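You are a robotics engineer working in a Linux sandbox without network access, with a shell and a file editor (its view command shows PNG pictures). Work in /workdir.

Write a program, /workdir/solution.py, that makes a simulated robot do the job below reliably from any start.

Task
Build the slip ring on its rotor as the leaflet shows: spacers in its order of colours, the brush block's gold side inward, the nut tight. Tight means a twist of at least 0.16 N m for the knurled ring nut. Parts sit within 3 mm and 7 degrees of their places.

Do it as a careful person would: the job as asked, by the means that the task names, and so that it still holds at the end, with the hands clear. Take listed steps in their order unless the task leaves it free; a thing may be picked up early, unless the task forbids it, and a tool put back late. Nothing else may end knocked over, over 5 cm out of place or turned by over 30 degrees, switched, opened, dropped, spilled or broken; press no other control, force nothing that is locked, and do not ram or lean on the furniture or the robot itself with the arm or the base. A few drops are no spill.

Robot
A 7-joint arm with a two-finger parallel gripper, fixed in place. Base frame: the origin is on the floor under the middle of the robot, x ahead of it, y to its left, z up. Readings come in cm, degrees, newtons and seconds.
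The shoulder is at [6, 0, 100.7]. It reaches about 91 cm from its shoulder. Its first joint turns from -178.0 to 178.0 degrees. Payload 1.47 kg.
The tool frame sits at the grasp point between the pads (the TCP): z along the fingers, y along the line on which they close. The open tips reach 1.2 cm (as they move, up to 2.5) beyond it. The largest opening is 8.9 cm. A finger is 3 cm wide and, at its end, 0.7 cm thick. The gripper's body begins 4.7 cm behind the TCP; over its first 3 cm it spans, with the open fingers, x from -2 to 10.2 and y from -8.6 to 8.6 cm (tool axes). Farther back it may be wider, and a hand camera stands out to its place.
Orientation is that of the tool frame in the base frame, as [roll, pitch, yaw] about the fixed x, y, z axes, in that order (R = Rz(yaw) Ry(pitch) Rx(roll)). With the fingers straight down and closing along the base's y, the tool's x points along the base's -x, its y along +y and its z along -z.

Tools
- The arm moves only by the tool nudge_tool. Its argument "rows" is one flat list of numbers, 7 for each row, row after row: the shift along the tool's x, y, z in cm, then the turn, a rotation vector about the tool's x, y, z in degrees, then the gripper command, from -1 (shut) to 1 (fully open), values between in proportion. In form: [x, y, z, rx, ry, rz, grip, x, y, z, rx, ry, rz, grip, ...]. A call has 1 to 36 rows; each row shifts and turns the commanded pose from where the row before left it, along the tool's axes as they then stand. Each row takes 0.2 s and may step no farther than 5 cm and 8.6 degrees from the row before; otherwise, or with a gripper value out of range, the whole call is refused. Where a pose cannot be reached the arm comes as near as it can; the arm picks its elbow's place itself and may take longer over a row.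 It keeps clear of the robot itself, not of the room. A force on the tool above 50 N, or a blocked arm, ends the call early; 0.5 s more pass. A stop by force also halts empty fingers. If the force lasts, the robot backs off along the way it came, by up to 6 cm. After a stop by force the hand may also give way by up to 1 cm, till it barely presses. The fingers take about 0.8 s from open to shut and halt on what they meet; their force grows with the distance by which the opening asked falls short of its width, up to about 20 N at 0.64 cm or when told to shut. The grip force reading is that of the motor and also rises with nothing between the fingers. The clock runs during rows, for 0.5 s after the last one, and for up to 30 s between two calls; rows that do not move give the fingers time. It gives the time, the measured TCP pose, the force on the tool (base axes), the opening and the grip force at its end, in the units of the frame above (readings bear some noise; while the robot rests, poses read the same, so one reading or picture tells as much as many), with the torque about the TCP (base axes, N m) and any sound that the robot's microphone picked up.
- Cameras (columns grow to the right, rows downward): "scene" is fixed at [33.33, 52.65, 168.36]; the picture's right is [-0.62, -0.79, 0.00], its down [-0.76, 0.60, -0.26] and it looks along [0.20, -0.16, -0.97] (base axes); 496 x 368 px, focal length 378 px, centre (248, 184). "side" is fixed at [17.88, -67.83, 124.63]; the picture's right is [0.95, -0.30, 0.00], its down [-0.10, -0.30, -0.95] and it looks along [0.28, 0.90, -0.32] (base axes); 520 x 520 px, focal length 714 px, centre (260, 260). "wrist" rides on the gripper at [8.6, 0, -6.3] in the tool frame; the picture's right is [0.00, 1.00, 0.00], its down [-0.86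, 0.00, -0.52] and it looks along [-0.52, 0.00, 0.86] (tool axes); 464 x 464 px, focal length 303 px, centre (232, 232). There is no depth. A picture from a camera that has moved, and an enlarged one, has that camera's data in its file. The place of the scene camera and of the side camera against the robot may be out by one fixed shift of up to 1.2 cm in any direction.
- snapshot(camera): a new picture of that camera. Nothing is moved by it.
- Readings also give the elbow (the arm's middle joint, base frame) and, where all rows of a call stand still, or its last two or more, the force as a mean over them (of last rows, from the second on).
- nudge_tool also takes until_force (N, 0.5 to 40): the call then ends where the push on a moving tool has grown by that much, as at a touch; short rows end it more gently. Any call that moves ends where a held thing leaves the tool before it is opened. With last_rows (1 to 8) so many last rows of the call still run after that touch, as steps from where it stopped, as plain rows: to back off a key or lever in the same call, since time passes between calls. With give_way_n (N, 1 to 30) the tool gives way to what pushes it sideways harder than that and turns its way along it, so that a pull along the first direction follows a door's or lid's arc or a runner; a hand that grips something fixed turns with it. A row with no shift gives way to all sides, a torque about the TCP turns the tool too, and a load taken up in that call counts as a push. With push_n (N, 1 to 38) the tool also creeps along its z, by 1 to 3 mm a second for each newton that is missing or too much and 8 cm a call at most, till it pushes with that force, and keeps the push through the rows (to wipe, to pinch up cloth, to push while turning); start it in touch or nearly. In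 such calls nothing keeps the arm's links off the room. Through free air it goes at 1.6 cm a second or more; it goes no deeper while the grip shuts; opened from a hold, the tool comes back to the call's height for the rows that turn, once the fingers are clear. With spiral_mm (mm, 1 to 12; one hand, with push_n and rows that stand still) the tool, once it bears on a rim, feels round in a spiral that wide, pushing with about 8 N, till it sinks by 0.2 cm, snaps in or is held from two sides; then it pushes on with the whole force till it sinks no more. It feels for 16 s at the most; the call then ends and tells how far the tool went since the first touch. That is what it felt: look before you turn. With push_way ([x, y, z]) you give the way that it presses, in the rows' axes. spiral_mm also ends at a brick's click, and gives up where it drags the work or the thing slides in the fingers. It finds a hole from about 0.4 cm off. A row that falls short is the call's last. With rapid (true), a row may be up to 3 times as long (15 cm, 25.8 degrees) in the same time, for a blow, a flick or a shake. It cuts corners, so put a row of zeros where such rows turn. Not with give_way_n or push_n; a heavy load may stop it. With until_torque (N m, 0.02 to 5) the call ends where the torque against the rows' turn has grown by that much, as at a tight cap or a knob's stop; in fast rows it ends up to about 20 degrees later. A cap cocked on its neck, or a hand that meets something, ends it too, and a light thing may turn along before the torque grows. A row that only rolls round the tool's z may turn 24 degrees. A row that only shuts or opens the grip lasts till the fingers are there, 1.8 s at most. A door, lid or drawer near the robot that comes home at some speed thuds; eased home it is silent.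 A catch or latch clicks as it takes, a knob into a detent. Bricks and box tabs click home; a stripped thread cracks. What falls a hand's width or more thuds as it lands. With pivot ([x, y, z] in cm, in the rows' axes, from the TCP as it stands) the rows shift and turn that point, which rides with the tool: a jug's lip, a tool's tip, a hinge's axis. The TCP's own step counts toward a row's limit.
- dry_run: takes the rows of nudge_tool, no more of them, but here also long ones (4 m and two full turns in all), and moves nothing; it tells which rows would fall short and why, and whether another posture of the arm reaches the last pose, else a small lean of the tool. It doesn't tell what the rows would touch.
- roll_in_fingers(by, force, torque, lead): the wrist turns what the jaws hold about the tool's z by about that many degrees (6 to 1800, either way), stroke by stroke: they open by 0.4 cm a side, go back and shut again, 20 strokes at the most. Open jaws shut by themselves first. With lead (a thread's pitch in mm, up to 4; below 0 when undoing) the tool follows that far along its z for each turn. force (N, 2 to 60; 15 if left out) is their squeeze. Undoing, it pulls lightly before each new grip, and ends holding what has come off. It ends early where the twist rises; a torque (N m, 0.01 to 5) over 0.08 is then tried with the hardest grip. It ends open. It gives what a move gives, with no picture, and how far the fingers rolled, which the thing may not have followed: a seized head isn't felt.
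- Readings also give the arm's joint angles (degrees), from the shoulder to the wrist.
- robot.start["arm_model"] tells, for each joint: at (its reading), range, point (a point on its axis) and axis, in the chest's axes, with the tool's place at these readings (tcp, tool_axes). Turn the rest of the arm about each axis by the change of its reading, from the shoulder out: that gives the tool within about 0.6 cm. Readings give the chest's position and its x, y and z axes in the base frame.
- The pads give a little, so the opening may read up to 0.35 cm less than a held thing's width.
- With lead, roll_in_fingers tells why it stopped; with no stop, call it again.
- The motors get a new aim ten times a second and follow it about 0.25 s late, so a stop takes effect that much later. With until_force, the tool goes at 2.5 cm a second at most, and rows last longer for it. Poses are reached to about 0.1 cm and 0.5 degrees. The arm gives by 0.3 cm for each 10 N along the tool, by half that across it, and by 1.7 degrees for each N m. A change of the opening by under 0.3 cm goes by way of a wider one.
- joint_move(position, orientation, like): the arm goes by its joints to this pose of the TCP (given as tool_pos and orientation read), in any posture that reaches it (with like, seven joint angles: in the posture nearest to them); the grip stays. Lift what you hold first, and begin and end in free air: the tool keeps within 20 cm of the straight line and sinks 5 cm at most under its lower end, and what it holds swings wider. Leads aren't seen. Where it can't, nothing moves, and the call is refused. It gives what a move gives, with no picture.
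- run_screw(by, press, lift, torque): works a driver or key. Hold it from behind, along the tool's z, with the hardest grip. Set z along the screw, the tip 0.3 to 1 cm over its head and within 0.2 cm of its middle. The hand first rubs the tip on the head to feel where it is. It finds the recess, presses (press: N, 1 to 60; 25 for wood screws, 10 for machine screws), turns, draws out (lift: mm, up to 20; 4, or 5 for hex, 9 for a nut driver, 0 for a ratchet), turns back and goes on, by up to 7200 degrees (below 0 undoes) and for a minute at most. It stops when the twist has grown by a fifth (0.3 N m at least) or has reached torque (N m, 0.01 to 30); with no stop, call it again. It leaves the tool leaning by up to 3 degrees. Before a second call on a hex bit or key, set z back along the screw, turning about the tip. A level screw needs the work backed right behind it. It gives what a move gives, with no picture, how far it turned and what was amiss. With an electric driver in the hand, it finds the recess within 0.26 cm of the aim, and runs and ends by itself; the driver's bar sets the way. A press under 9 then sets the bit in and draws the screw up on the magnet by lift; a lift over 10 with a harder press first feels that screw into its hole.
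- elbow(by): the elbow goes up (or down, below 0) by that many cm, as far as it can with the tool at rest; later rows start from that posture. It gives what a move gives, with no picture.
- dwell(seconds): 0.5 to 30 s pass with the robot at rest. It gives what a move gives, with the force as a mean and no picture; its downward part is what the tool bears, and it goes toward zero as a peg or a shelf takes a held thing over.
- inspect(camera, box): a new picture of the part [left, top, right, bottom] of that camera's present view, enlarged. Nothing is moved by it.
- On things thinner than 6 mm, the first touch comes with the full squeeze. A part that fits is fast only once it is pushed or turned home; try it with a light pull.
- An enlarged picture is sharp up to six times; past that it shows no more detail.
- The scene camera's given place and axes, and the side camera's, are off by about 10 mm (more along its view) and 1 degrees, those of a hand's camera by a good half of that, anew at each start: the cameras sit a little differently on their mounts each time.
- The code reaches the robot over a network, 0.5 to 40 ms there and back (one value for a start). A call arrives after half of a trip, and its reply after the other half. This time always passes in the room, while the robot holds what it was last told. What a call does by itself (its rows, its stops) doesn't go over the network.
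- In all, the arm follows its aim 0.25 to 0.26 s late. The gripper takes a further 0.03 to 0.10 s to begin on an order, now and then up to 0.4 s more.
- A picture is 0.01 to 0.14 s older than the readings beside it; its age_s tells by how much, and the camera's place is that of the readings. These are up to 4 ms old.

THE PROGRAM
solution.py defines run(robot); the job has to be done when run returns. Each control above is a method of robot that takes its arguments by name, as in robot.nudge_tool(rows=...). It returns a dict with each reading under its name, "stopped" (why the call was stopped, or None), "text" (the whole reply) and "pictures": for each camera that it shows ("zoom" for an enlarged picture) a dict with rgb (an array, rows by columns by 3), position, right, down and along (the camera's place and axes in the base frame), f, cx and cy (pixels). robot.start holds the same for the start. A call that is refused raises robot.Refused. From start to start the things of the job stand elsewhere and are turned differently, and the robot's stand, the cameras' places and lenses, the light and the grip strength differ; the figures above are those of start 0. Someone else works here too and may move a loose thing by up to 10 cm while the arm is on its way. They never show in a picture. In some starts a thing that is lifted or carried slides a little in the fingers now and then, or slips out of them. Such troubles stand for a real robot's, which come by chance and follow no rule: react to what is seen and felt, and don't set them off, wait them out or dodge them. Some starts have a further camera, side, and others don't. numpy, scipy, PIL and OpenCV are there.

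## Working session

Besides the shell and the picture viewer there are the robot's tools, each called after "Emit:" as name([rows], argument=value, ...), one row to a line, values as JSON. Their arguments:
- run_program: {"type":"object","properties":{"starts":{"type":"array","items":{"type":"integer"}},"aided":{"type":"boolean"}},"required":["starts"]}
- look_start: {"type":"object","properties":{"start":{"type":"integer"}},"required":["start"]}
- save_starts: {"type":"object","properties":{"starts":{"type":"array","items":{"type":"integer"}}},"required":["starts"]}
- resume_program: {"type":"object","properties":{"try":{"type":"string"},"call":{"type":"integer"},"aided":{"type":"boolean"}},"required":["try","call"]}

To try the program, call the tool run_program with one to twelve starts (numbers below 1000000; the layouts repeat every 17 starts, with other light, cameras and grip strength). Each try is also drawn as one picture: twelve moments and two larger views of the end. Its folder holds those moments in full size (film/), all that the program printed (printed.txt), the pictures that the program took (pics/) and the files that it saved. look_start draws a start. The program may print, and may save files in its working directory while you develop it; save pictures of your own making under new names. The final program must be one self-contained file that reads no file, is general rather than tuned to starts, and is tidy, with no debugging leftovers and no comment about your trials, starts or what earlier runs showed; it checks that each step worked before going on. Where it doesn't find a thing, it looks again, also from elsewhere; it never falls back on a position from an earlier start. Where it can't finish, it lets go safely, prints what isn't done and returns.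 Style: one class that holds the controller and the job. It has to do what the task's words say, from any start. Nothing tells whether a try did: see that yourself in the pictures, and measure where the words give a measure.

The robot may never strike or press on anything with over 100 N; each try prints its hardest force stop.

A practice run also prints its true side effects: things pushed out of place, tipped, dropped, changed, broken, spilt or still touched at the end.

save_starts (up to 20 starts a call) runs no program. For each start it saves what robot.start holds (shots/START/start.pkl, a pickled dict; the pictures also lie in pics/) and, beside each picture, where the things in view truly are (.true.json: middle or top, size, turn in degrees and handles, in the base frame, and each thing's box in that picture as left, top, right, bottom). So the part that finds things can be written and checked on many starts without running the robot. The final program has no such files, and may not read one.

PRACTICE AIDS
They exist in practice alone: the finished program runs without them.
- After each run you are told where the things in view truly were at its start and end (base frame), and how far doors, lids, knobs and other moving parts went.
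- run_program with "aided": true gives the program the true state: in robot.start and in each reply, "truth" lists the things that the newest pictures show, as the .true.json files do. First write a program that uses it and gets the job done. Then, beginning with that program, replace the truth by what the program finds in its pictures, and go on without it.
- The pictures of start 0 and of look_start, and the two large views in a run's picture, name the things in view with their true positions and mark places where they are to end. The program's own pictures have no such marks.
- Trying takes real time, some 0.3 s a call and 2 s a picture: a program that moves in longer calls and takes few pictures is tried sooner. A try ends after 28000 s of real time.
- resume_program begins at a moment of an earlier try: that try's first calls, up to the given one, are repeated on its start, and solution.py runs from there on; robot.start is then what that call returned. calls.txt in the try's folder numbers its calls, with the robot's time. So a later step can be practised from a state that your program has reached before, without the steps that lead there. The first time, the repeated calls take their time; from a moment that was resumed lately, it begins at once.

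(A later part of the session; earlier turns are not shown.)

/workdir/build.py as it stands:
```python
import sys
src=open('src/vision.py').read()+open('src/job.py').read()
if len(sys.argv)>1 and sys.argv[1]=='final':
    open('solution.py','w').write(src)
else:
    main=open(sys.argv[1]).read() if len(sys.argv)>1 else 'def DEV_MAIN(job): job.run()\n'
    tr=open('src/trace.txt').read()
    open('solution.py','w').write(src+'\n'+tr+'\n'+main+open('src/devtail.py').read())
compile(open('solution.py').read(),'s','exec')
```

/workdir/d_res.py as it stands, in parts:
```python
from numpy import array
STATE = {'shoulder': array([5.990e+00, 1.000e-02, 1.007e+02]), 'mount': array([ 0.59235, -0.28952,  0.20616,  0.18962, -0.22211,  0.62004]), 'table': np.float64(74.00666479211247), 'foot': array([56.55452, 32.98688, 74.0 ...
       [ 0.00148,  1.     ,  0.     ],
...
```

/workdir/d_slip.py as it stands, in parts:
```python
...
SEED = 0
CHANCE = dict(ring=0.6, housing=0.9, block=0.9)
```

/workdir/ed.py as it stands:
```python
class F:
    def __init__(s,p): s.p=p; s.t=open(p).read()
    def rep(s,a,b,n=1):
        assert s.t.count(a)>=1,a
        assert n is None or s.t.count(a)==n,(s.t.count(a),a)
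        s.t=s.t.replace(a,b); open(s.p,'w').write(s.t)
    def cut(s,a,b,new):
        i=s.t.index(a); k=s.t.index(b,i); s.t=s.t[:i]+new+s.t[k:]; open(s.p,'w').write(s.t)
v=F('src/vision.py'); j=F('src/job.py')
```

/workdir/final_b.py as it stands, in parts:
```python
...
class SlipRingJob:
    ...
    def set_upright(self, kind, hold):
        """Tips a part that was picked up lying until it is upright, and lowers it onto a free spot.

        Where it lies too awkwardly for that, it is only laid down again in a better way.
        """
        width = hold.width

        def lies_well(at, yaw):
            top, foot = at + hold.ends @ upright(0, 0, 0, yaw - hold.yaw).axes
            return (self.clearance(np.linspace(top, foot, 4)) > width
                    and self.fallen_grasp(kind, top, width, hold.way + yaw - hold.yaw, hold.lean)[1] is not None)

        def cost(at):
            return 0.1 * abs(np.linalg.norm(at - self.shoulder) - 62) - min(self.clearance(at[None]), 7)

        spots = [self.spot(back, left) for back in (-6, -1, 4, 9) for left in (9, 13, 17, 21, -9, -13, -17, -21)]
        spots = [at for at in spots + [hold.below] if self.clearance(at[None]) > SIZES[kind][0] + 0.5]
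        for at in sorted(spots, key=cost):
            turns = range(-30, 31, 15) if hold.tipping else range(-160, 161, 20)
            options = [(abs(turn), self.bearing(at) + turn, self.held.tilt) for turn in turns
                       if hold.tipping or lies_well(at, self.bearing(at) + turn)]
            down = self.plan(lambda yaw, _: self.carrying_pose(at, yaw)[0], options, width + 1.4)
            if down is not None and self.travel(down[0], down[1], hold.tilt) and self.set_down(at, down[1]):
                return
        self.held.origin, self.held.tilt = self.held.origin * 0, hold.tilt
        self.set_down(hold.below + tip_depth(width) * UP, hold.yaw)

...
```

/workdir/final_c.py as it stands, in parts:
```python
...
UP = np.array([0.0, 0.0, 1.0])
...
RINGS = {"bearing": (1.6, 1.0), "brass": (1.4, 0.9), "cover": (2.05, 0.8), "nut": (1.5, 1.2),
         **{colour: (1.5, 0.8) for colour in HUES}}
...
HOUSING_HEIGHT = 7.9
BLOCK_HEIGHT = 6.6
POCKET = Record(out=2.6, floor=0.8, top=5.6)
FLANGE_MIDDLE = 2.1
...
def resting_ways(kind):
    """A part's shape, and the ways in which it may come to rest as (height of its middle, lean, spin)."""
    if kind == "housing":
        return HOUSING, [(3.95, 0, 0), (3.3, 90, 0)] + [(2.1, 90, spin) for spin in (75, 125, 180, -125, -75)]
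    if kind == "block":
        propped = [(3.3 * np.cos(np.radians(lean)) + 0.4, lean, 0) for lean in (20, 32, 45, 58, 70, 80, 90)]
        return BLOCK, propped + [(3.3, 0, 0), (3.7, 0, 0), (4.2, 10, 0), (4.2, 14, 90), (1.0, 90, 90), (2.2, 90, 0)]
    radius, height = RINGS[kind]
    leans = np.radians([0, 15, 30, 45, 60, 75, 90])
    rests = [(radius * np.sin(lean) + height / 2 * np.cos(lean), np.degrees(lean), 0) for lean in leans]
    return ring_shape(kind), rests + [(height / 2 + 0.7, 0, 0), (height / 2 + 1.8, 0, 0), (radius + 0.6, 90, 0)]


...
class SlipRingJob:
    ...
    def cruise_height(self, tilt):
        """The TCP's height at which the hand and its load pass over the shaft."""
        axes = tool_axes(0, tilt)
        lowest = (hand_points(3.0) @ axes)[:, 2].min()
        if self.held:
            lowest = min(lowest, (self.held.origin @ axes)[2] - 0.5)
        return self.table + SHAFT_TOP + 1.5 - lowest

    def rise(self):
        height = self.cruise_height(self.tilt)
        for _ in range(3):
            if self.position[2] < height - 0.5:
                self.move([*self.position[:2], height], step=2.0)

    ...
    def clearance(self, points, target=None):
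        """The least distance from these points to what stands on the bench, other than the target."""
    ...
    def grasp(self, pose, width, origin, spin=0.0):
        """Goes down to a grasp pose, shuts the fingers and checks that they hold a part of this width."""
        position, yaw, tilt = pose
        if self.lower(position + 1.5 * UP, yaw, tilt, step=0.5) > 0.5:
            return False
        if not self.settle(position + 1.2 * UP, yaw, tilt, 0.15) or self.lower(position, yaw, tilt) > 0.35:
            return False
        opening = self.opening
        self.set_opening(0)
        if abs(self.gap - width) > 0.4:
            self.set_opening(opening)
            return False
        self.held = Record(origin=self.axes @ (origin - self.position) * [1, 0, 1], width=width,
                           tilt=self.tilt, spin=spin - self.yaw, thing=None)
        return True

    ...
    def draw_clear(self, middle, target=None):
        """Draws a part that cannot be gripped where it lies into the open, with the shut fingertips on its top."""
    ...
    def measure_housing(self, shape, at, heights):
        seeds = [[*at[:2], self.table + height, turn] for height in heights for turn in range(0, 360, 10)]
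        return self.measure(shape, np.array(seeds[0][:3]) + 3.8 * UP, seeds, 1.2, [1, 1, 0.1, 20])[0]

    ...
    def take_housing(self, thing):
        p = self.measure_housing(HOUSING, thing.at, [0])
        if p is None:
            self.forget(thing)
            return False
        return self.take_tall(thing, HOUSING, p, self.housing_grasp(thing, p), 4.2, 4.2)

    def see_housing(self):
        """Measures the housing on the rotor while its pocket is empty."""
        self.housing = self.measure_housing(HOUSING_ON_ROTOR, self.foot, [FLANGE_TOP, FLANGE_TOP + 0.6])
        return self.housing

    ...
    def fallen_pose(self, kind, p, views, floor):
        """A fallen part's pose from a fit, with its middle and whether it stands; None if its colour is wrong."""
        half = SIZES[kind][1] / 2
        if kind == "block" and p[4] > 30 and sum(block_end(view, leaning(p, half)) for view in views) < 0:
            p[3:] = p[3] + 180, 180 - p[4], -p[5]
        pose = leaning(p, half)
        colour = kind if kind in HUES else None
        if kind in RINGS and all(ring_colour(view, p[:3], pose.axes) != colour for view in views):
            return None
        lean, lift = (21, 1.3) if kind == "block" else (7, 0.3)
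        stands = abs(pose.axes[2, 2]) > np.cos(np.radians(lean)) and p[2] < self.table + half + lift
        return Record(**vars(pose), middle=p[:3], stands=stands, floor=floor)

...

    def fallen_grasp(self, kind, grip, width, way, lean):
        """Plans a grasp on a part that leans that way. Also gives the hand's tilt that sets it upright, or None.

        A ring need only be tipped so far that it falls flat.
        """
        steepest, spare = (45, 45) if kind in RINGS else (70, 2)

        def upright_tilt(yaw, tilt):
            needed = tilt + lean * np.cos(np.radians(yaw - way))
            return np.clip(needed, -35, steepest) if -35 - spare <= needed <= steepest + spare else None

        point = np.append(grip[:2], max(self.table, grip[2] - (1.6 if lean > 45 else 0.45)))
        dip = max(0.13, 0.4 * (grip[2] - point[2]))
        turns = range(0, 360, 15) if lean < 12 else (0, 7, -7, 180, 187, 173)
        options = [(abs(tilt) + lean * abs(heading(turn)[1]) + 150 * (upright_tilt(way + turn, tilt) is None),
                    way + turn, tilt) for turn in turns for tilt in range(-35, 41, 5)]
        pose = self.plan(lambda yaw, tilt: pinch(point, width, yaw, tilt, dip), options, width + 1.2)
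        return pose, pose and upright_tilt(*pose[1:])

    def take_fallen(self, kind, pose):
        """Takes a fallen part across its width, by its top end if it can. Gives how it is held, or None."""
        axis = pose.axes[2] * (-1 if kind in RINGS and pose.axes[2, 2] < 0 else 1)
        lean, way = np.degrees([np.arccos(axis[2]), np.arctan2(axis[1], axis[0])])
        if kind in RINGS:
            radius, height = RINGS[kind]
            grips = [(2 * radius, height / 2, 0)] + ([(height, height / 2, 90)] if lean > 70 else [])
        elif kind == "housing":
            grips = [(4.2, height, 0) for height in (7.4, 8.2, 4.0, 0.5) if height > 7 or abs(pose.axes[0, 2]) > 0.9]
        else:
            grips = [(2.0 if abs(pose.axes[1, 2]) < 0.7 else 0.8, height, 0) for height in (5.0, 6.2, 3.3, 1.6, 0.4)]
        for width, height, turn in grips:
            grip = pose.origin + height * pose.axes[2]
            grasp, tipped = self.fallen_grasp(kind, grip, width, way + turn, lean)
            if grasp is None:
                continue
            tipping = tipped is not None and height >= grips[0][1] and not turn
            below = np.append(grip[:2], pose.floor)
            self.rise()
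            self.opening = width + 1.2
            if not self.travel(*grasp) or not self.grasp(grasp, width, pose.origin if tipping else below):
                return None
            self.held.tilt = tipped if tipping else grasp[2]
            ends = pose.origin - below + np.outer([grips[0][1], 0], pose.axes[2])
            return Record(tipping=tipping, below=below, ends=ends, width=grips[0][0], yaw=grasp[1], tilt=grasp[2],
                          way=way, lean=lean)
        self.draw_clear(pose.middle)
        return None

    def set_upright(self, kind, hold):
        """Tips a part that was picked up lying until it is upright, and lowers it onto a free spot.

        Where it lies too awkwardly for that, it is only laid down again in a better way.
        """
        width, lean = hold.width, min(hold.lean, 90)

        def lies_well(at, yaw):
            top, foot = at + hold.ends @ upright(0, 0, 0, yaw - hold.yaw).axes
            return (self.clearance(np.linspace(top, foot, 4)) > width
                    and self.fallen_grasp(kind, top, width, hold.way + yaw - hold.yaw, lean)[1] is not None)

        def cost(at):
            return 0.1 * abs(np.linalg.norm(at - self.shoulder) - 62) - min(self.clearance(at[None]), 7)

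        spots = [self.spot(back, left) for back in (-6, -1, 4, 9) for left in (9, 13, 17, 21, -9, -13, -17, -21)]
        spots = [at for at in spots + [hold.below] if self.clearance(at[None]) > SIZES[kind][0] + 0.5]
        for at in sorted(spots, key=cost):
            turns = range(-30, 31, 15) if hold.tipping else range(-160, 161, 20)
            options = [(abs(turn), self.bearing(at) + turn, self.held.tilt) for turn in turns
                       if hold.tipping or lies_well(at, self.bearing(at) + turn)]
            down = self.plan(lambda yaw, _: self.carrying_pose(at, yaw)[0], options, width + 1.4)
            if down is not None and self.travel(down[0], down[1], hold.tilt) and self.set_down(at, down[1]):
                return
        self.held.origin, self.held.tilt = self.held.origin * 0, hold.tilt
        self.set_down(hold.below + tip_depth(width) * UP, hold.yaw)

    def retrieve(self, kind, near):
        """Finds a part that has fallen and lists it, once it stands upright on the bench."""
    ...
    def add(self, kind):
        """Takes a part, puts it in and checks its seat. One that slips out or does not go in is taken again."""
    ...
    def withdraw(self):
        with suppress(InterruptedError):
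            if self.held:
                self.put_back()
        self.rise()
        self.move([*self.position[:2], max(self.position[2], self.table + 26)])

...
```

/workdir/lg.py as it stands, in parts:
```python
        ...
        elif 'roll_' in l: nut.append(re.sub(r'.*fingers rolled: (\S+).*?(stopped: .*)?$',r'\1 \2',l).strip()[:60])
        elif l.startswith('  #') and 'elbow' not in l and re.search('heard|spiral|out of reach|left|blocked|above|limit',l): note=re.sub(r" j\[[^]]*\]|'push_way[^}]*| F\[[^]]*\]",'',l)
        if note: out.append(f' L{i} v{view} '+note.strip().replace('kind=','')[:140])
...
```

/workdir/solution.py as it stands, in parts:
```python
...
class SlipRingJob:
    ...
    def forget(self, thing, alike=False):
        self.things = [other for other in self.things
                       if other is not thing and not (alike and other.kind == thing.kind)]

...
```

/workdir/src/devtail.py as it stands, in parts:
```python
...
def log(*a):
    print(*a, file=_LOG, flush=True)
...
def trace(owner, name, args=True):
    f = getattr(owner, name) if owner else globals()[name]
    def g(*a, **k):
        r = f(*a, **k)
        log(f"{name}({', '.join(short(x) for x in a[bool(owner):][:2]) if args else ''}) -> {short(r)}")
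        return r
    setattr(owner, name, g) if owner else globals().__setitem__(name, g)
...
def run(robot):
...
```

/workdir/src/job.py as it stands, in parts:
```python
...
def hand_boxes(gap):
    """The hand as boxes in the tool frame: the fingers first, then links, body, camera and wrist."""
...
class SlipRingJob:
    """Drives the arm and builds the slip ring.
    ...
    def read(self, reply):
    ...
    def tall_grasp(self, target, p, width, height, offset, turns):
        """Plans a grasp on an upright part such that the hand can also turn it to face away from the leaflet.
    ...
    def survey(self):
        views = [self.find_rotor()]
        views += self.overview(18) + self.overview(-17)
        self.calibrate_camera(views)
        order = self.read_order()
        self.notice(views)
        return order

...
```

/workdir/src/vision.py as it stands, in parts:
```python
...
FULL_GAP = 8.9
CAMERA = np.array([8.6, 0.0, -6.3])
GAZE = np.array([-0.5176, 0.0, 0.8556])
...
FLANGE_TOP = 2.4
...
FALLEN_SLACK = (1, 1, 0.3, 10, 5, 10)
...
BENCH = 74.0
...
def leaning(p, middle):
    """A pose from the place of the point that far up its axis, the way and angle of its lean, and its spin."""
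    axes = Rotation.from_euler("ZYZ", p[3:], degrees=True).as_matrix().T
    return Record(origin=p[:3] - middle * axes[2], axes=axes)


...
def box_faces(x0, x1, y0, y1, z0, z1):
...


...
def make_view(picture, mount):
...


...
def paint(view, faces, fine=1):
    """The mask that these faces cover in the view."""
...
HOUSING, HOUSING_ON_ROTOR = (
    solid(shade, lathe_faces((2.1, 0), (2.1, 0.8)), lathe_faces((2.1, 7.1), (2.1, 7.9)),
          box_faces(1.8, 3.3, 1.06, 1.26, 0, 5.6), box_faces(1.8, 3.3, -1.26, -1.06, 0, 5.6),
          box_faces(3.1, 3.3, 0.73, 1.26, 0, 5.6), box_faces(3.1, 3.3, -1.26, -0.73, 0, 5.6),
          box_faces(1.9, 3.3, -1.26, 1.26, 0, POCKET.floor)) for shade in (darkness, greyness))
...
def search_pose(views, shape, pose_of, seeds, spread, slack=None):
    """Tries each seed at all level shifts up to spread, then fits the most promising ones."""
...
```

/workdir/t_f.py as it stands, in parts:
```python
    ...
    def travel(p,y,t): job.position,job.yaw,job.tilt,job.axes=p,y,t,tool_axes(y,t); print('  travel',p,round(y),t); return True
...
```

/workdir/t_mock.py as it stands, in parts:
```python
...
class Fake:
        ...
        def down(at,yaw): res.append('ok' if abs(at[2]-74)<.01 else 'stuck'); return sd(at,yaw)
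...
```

View /tmp/m1.png

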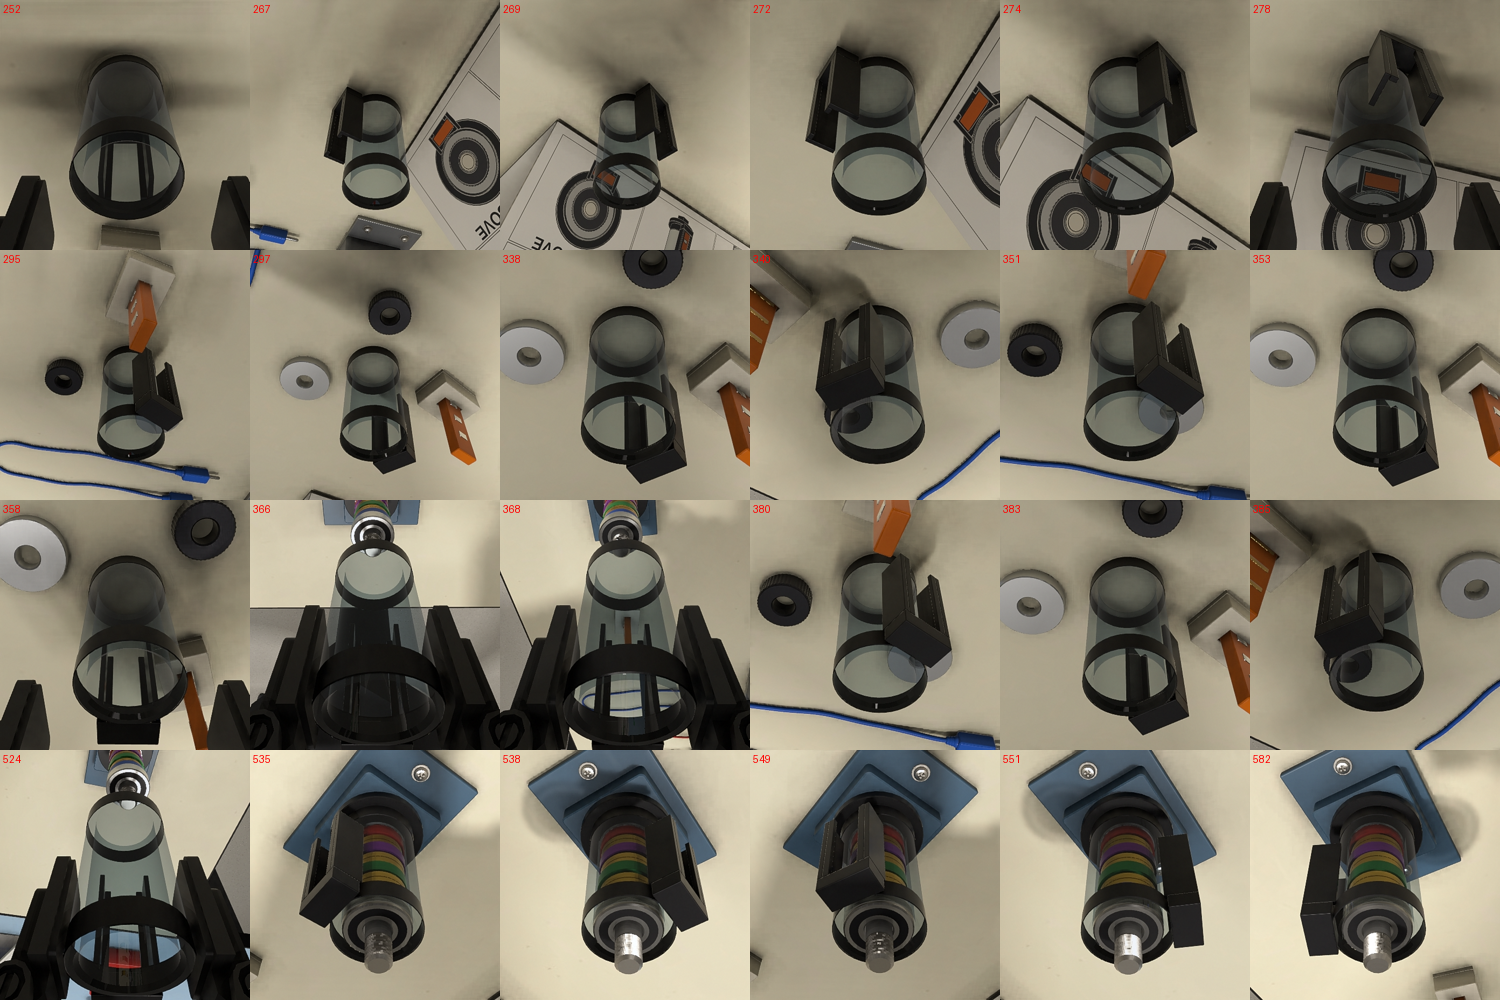

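```bash
cd /workdir && a=$(grep -n "^def block_face" src/vision.py | cut -d: -f1); b=$(grep -n "^def block_end" src/vision.py | cut -d: -f1); lo=$((a<b?a:b)); sed -n "$((lo-18)),$((lo+36))p" src/vision.py; cat > t_u.py <<'E'
import json,pickle,numpy as np,sys,glob,re
from PIL import Image
exec(open('src/vision.py').read()+open('src/job.py').read())
np.set_printoptions(precision=2,suppress=True,linewidth=170)
d='runs/045_start9012/pics/'
files=sorted(f for f in glob.glob(d+'*.png') if '/000_' not in f)
def load(f):
    j=json.load(open(f[:-3]+'json')); j['rgb']=np.array(Image.open(f).convert('RGB')); return j
job=SlipRingJob.__new__(SlipRingJob)
vars(job).update(shoulder=np.array([6,0,100.7]),mount=np.zeros(6),table=BENCH,foot=None,things=[],done=[],held=None,opening=FULL_GAP,stack=FLANGE_TOP,stand=None,housing=None,gap=8.88,position=np.array([30.,30,100]))
job.robot=Record(start=dict(pictures={}))
queue=list(files)
def picture(*a):
    j=load(queue.pop(0)); A=np.array([j['right'],j['down'],j['along']]); C=np.array([[0, 1, 0], np.cross(GAZE, [0, 1, 0]), GAZE])
    axes=C.T@A; pos=np.array(j['position'])-CAMERA@axes; v=make_view(j,job.mount)
    fingers = np.concatenate([box_faces(*box) for box in hand_boxes(job.gap)[:6]])
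    v.hidden = cv2.dilate(paint(v, fingers @ axes + pos), np.ones((7, 7))); return v
job.picture=picture; job.aim=lambda *a: bool(queue); job.move=lambda *a,**k: None
if __name__=='__main__':
    print(job.survey(),job.foot,job.front,job.mount)
    job.things=[t for t in job.things if t.kind in('block','nut','cover')]; job.stack=10.3
    job.done=['bearing','red','brass','purple','brass','green','brass','blue','bearing']
    st={k:v for k,v in vars(job).items() if k in 'mount table foot front done stack'.split()}
    st['things']=[vars(t) for t in job.things]; st['leaflet']=vars(job.leaflet); pickle.dump(st,open('st9012.pkl','wb')); print([(t.kind,t.at[:2],round(t.score,1)) for t in job.things])
    for pair,at in ((('243','245'),(61.2,34.6)),(('267','269'),(61.2,34.6)),(('272','274'),(61.2,34.6)),(('295','297'),(58,22)),(('338','340'),(58,22)),(('351','353'),(58,22)),(('380','383'),(58,22))):
        queue[:]=[d+n+'_zoom.png' for n in pair]; V=[picture(),picture()]
        r=[search_pose(V,HOUSING,lambda p:leaning(p,3.95),[[*at,job.table+3.95,w,lean,0] for w in range(0,360,15)],4.6,FALLEN_SLACK) for lean in (0,180)]
        print(pair,*[f'{p} {q:.2f}' for p,q in r])
    qs=[]
    for f in sorted(glob.glob('runs/0[23]*/log.txt')):
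        if f<'runs/026': continue
        L=open(f).read().split('\n')
        for i,l in enumerate(L):
            if l.startswith('tall_grasp(<kind=housing'): qs.append(float(L[i-2].split()[-1][:-1]))
    print(len(qs),np.sort(qs)[:12],np.median(qs))
E
timeout 500 python3 t_u.py
```

```text
    """The middle of the leaflet's lower edge and the way it leans, from two readings made at different places."""
    icons = np.array([triangulate([first.view, second.view], pair) for pair in zip(first.pixels, second.pixels)])
    along = icons[1] - icons[0] + icons[3] - icons[2]
    back = np.degrees(np.arctan2(along[1], along[0])) + 90
    middle = icons.mean(0) + LEAFLET.icons * heading(back + 90)
    return upright(*middle - (middle[2] - table) * (np.tan(LEAN) * heading(back) + UP), back)


def block_metal(view, pose, heights):
    """Where the broad side of the block that faces the camera is metal, row by row, and which side that is."""
    sight = (view.pos - pose.origin - 4 * pose.axes[2]) @ pose.axes.T
    side = np.sign(sight[0]) * (abs(sight[0]) > 0.25 * np.linalg.norm(sight))
    y, z = np.meshgrid(np.arange(-0.8, 0.81, 0.04), heights)
    pixels = project(view, np.stack([np.full_like(y, 0.44 * side), y, z], -1) @ pose.axes + pose.origin)
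    face = orangeness(cv2.GaussianBlur(sample(view.rgb, pixels), (0, 0), 1))
    return ((face < 0.62 * np.median(face)) & shown(view, pixels)).sum(1) * 0.04, side


def block_face(view, pose):
    """Whether the block's +x side is the gold one (1) or the silver one (-1); 0 if this view doesn't tell.

    The gold brushes span most of the block's width, the silver tabs on its back less than half of it.
    """
    widths, side = block_metal(view, pose, np.arange(2.2, 5.4, 0.04))
    widest = np.sort(widths)[-5:].mean()
    return 0 if widest < 0.5 else side if widest > 1.15 else -side


def block_end(view, pose):
    """Above 0 if the block's +z end is its top: the three contacts lie a millimetre toward its foot."""
    offsets = np.arange(-0.56, 0.57, 0.04)
    contacts = [block_metal(view, pose, BLOCK_HEIGHT / 2 + height + offsets) for height in (-1.7, 0, 1.7)]
    return -np.median([abs(side) * widths @ offsets / max(widths.sum(), 1) for widths, side in contacts])
['red', 'purple', 'green', 'blue'] [41.37 38.5  73.88] 44.99366444838039 [-0.28 -0.45  0.79 -0.61  0.13  0.06]
[('block', array([52.73, 25.31]), 4.4), ('nut', array([55.84, 16.4 ]), 2.9), ('cover', array([63.91, 20.81]), 2.3), ('block', array([62.31, 39.26]), 0.7)]
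('243', '245') [ 61.61  35.02  77.93 222.27   0.25   4.52] 0.70 [ 61.65  35.01  77.89  40.91 179.82  -6.1 ] 0.48
('267', '269') [ 63.11  36.2   77.85 214.56   0.04   2.39] 0.71 [ 63.13  36.21  77.83  31.   179.64  -5.89] 0.45
('272', '274') [ 63.12  36.2   77.81 220.63   0.04  -3.82] 0.69 [ 63.14  36.22  77.8   36.72 179.4    0.26] 0.45
('295', '297') [ 58.17  21.33  77.8  110.08  -0.23  -0.83] 0.46 [ 58.17  21.36  77.77 289.81 179.97   0.63] 0.63
('338', '340') [ 58.18  21.26  77.82 106.25  -0.12   3.55] 0.44 [ 58.16  21.28  77.82 294.58 179.94   5.45] 0.65
('351', '353') [ 58.18  21.32  77.78 106.35  -0.09   2.77] 0.48 [ 58.17  21.34  77.79 295.4  179.99   6.53] 0.70
('380', '383') [ 58.16  21.41  77.83 109.11  -0.2    0.39] 0.48 [ 58.17  21.43  77.81 288.57 179.98  -1.11] 0.68
80 [0.48 0.55 0.55 0.56 0.57 0.58 0.59 0.6  0.6  0.62 0.62 0.62] 0.66
```

```bash
cd /workdir && rm -rf src_old10 && cp -r src src_old10 && python3 - <<'E'
from ed import *
v.rep('POCKET = Record(out=2.6, floor=0.8, top=5.6)','POCKET = Record(out=2.6, back=3.3, floor=0.8, top=5.6)')
v.rep('''        return HOUSING, [(3.95, 0, 0), (3.3, 90, 0)] + [(2.1, 90, spin) for spin in (75, 125, 180, -125, -75)]
''','''        rolled = [(2.1, 90, spin) for spin in (75, 125, 180, -125, -75)]
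        return HOUSING, rolled + [(HOUSING_HEIGHT / 2, 0, 0), (HOUSING_HEIGHT / 2, 180, 0), (POCKET.back, 90, 0)]
''')
v.rep('''def block_metal(view, pose, heights):''','''def on_its_head(views, p):
    """Whether a housing that seems to stand in this pose fits the views better upside down."""
    half = HOUSING_HEIGHT / 2
    normal, upturned = (search_pose(views, HOUSING, lambda q: leaning(q, half),
                                    [[*p[:3] + half * UP, p[3] + lean + turn, lean, 0] for turn in (-12, 0, 12)],
                                    0.2, FALLEN_SLACK)[1] for lean in (0, 180))
    return upturned > normal


def block_metal(view, pose, heights):''')
j.rep('''lowest = min(lowest, (self.held.origin @ axes)[2] - 0.5)''','''lowest = min(lowest, (self.held.origin @ axes)[2] - self.held.overhang)''')
j.rep('''        self.held = Record(origin=self.axes @ (origin - self.position) * [1, 0, 1], width=width,
''','''        self.held = Record(origin=self.axes @ (origin - self.position) * [1, 0, 1], width=width, overhang=0.5,
''')
j.rep('''seeds, 1.2, [1, 1, 0.1, 20])[0]''','''seeds, 1.2, [1, 1, 0.1, 20])''')
j.rep('''        p = self.measure_housing(HOUSING, thing.at, [0])
        if p is None:
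''','''        p, views = self.measure_housing(HOUSING, thing.at, [0])
        if p is None or on_its_head(views, p):
''')
j.rep('''[FLANGE_TOP, FLANGE_TOP + 0.6])
''','''[FLANGE_TOP, FLANGE_TOP + 0.6])[0]
''')
j.rep('''        stands = abs(pose.axes[2, 2]) > np.cos(np.radians(lean)) and p[2] < self.table + half + lift
''','''        upward = abs(pose.axes[2, 2]) if kind in RINGS else pose.axes[2, 2]
        stands = upward > np.cos(np.radians(lean)) and p[2] < self.table + half + lift
''')
j.rep('''    def fallen_grasp(self, kind, grip, width, way, lean):''','''    def fallen_grasp(self, kind, grip, width, way, lean, steepest):''')
j.rep('''        steepest, spare = (45, 45) if kind in RINGS else (70, 2)
''','''        spare = 45 if kind in RINGS else 2
''')
j.cut('''    def take_fallen(self, kind, pose):''','''        self.draw_clear(pose.middle)''','''    def take_fallen(self, kind, pose):
        """Takes a fallen part across its width, by its top end if it can. Gives how it is held, or None.

        A housing on its head is turned over in two steps, the first of which lays it on its pocket.
        """
        axis, base, steepest = pose.axes[2], pose.origin, 70
        if kind in RINGS:
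            radius, height = RINGS[kind]
            axis, steepest = axis * np.copysign(1, axis[2]), 45
            grips = [(2 * radius, height / 2, 0)] + ([(height, height / 2, 90)] if axis[2] < 0.34 else [])
        elif kind == "block":
            grips = [(2.0 if abs(pose.axes[1, 2]) < 0.7 else 0.8, height, 0) for height in (5.0, 6.2, 3.3, 1.6, 0.4)]
        elif axis[2] > -0.8:
            grips = [(4.2, height, 0) for height in (7.4, 8.2, 4.0, 0.5) if height > 7 or abs(pose.axes[0, 2]) > 0.9]
        else:
            axis, base, steepest = -pose.axes[0], pose.middle + POCKET.back * pose.axes[0], 55
            grips = [(4.2, 1.5, 0)]
        lean, way = np.degrees([np.arccos(axis[2]), np.arctan2(axis[1], axis[0])])
        for width, height, turn in grips:
            grip = pose.origin + height * pose.axes[2]
            grasp, tipped = self.fallen_grasp(kind, grip, width, way + turn, lean, steepest)
            if grasp is None:
                continue
            tipping = tipped is not None and height >= grips[0][1] and not turn
            below = np.append(grip[:2], pose.floor)
            self.rise()
            self.opening = width + 1.2
            if not self.travel(*grasp) or not self.grasp(grasp, width, base if tipping else below):
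                return None
            if tipping:
                self.held.tilt, self.held.overhang = tipped, max(0.5, base[2] - pose.floor)
            ends = pose.origin - below + np.outer([grips[0][1], 0], pose.axes[2])
            return Record(tipping=tipping, below=below, ends=ends, width=grips[0][0], yaw=grasp[1], tilt=grasp[2],
                          way=way, lean=min(lean, 90), steepest=steepest)
''')
j.rep('''        width, lean = hold.width, min(hold.lean, 90)
''','''        width = hold.width
''')
j.cut('''            return (self.clearance(np.linspace(top, foot, 4)) > width''','''
        def cost(at):''','''            way = hold.way + yaw - hold.yaw
            return (self.clearance(np.linspace(top, foot, 4)) > width
                    and self.fallen_grasp(kind, top, width, way, hold.lean, hold.steepest)[1] is not None)
''')
import pickle,numpy as np
st=pickle.load(open('st9012.pkl','rb')); np.set_printoptions(precision=5)
open('d_res3.py','w').write('from numpy import array\nSTATE = '+repr(st)+'''
def DEV_MAIN(job):
    job.robot.start=dict(job.robot.start,pictures=job.robot.snapshot(camera='wrist')['pictures'])
    vars(job).update(STATE); job.things=[Record(**t) for t in STATE['things']]; job.leaflet=Record(**STATE['leaflet']); job.opening=3.0
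    job.retrieve('housing', job.position)
    for k in ('housing','block'): job.add(k)
    job.withdraw()
''')
F('src/trace.txt').rep('block_end search_pose','block_end search_pose on_its_head')
E
python3 t_f.py | grep -v "namespace\|width=" | cut -c1-90; sed -n 241,250p runs/045_start9012/calls.txt | tr '\n' ';'; python3 build.py d_res3.py
```

```text
[('nut', array([50.9 , 24.79])), ('cover', array([49.4, 11.4]))]
POSE [56.95 20.   77.02] [-0.64  0.66 -0.38] False
  travel [53.73 23.32 76.61] 321 0
  travel [65.55 11.99 76.61] 11 0
  set_down [65.55 11.99 74.01] 11
POSE [57.79 21.03 76.42] [-0.82  0.48 -0.32] False
  travel [53.71 23.43 76.61] 150 0
  travel [65.55 11.99 76.61] 51 0
  set_down [65.55 11.99 74.01] 51
POSE [52.46 24.02 74.4 ] [ 0.83 -0.46  0.32] False
  travel [54.27 23.17 76.99] -36 40
  travel [64.43 11.76 76.99] 11 40
  set_down [65.55 11.99 74.01] 11
241 399.9 s nudge_tool;242 400.7 s nudge_tool;243 401.4 s nudge_tool;244 403.0 s nudge_tool;245 404.6 s nudge_tool;246 407.7 s nudge_tool;247 408.8 s nudge_tool;248 413.8 s nudge_tool;249 413.8 s snapshot;250 417.5 s nudge_tool;
```

Emit:
resume_program(try="045_start9012", call=248)

```text
start 9012: the program ran to its end; ended at 801 s after 162 calls; force stops 0; side effects: none; picture: runs/046_start9012/film.png
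truly, at the start (base frame, cm): ball bearing middle [25.9, 59.2, 74.5], turned 94.0 degrees; red spacer middle [25.4, 40.0, 74.4], turned -141.0 degrees; brass contact ring middle [33.2, 46.4, 74.4], turned -157.0 degrees; purple spacer middle [53.2, 39.9, 74.4], turned -168.0 degrees; brass contact ring middle [29.8, 51.5, 74.4], turned -120.0 degrees; green spacer middle [22.5, 45.3, 74.4], turned -83.0 degrees; brass contact ring middle [34.7, 54.9, 74.4], turned 116.0 degrees; blue spacer middle [40.1, 50.4, 74.4], turned -2.0 degrees; ball bearing middle [43.0, 21.9, 74.5], turned -102.0 degrees; clear housing middle [61.2, 34.6, 77.9], turned -44.0 degrees; orange brush block middle [52.6, 25.5, 77.7], turned -54.0 degrees; end cover middle [63.9, 20.9, 74.4], turned -8.0 degrees; knurled ring nut middle [55.8, 16.5, 74.6], turned 162.0 degrees; slip ring rotor middle [41.4, 38.5, 80.4], turned -45.0 degrees; brush stand middle [52.6, 25.5, 74.9], turned -54.0 degrees; leaflet middle [60.7, 57.9, 87.3], turned -45.0 degrees
truly, at the end (base frame, cm): ball bearing middle [41.4, 38.6, 83.7], turned 79.0 degrees; red spacer middle [41.4, 38.6, 77.8], turned 178.0 degrees; brass contact ring middle [41.4, 38.6, 78.6], turned 177.0 degrees; purple spacer middle [41.4, 38.6, 79.5], turned 130.0 degrees; brass contact ring middle [41.4, 38.6, 80.3], turned -138.0 degrees; green spacer middle [41.4, 38.5, 81.1], turned -111.0 degrees; brass contact ring middle [41.4, 38.6, 82.0], turned 100.0 degrees; blue spacer middle [41.4, 38.5, 82.8], turned -10.0 degrees; ball bearing middle [41.4, 38.6, 76.9], turned -104.0 degrees; clear housing middle [40.9, 38.1, 80.3], turned -44.0 degrees; orange brush block middle [39.5, 36.6, 80.5], turned -43.0 degrees; end cover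 middle [63.9, 20.9, 74.4], turned -8.0 degrees; knurled ring nut middle [55.8, 16.5, 74.6], turned 162.0 degrees; slip ring rotor middle [41.4, 38.6, 80.4], turned -45.0 degrees; brush stand middle [52.6, 25.5, 74.9], turned -54.0 degrees; leaflet middle [60.7, 57.9, 87.3], turned -45.0 degrees
```

```bash
cd /workdir && grep -E "HELD|spiral|^insert|^put_back|^set_down|^find_fallen|^grasp|on_its|block_lift|Error|^add|^retrieve|heard|blocked|^measure\(" runs/046_start9012/log.txt | sed -E "s/ j\[[^]]*\]//; s/'push_way[^}]*//" | cut -c1-160
```

```text
measure(<>, [58.28 20.92 75.38]) -> ([ 58.17  21.34  77.81 289.12 179.96   0.13], (<>, <>))
find_fallen(housing, [65.48 37.7  98.33]) -> <middle=[58.17 21.34 77.81] floor=73.88>
grasp(([58.51 20.35 81.56], -71.01, -35), 4.20) -> True
set_down([25.81 52.64 73.88], 69.37) -> True
measure(<>, [22.5  50.1  75.38]) -> ([25.53 52.44 77.23 69.28 90.21 -0.04], (<>, <>))
find_fallen(housing, [25.04 50.92 77.14]) -> <middle=[25.53 52.44 77.23] floor=73.88>
grasp(([26.75 55.67 78.08], 69.28, 0), 4.20) -> True
set_down([25.81 52.64 73.88], 69.37) -> True
measure(<>, [26.1  53.55 75.38]) -> ([24.65 49.36 77.2  70.35 89.55  0.14], (<>, <>))
find_fallen(housing, [25.91 52.78 75.49]) -> <middle=[24.65 49.36 77.2 ] floor=73.88>
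grasp(([26.08 53.37 78.46], 70.35, -20), 4.20) -> True
set_down([25.81 52.61 73.88], 69.36) -> True
measure(<>, [25.69 52.57 75.38]) -> ([25.76 52.71 77.79 75.13 -0.34 -5.66], (<>, <>))
find_fallen(housing, [26.17 53.68 81.36]) -> <middle=[25.76 52.71 77.79] floor=73.88>
retrieve(housing, [65.48 37.7  98.33]) -> None
measure(<>, [25.76 52.71 77.68]) -> ([25.71 52.7  73.85 69.22], (<>, <>))
on_its_head() -> False
grasp(([25.71 52.7  80.92], 49.22, 0), 4.20) -> True
HELD housing True [-0.02 -0.03  7.15] moved [ 0.08 -0.03  0.  ] tilt 0.0 (+0.0) spin +0.9 looks 1 q 0.65
insert([41.37 38.5  84.18], 1.50) -> True
measure(<>, [41.37 38.5  80.08]) -> ([ 41.32  38.49  76.3  228.89], (<>, <>))
grasp(([41.37 38.5  83.37], 408.89, 0), 4.20) -> True
measure(<>, [41.37 38.5  80.08]) -> ([ 41.36  38.49  76.28 225.61], (<>, <>))
add(housing) -> None
measure(<>, [52.73 25.31 78.08]) -> ([52.58 25.48 74.24 35.86 -0.08  0.13], (<>, <>))
grasp(([51.73 24.86 81.14], 395.86, 0), 2.00) -> True
HELD block True [1.16 0.09 7.06] moved [0.03 0.09 0.  ] tilt 0.0 (+0.0) spin +0.1 looks 1 q 0.97
insert([39.54 36.64 81.88], 1.20) -> True
measure(<>, [41.37 38.5  82.08]) -> ([ 39.49  36.58  77.05 228.9 ], (<>, <>))
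block_lift() -> -0.03
add(block) -> None
```

```bash
cd /workdir && python3 build.py final && cp solution.py final_d.py && awk 'length>120' solution.py | wc -l && sed -i 's/< 1900/< 2600/' src/devtail.py && python3 - <<'E'
t=open('d_slip.py').read()
t=t.replace("    job.run()\n",'''    add = job.add
    upturn = rng.random() < 0.6
    if upturn: CHANCE["housing"] = 0
    def add2(kind):
        if kind == "housing" and upturn:
            fp = job.fallen_pose
            def flipped(kind, p, views, floor):
                p = np.array([*p[:3], p[3] + 180, 180 - p[4], -p[5]]); return fp(kind, p, views, floor)
            job.fallen_pose = flipped
            at = max((t for t in job.things if t.kind == kind), key=lambda t: t.score).at
            job.forget(Record(kind=kind), alike=True); job.retrieve(kind, at); job.fallen_pose = fp
            log("==== UPTURNED"); print("upturned")
        return add(kind)
    job.add = add2
    job.run()
''').replace("ring=0.6, housing=0.9, block=0.9","ring=0.2, housing=1, block=0.7")
open('d_up.py','w').write(t)
E
python3 build.py d_up.py
```

```text
0
```

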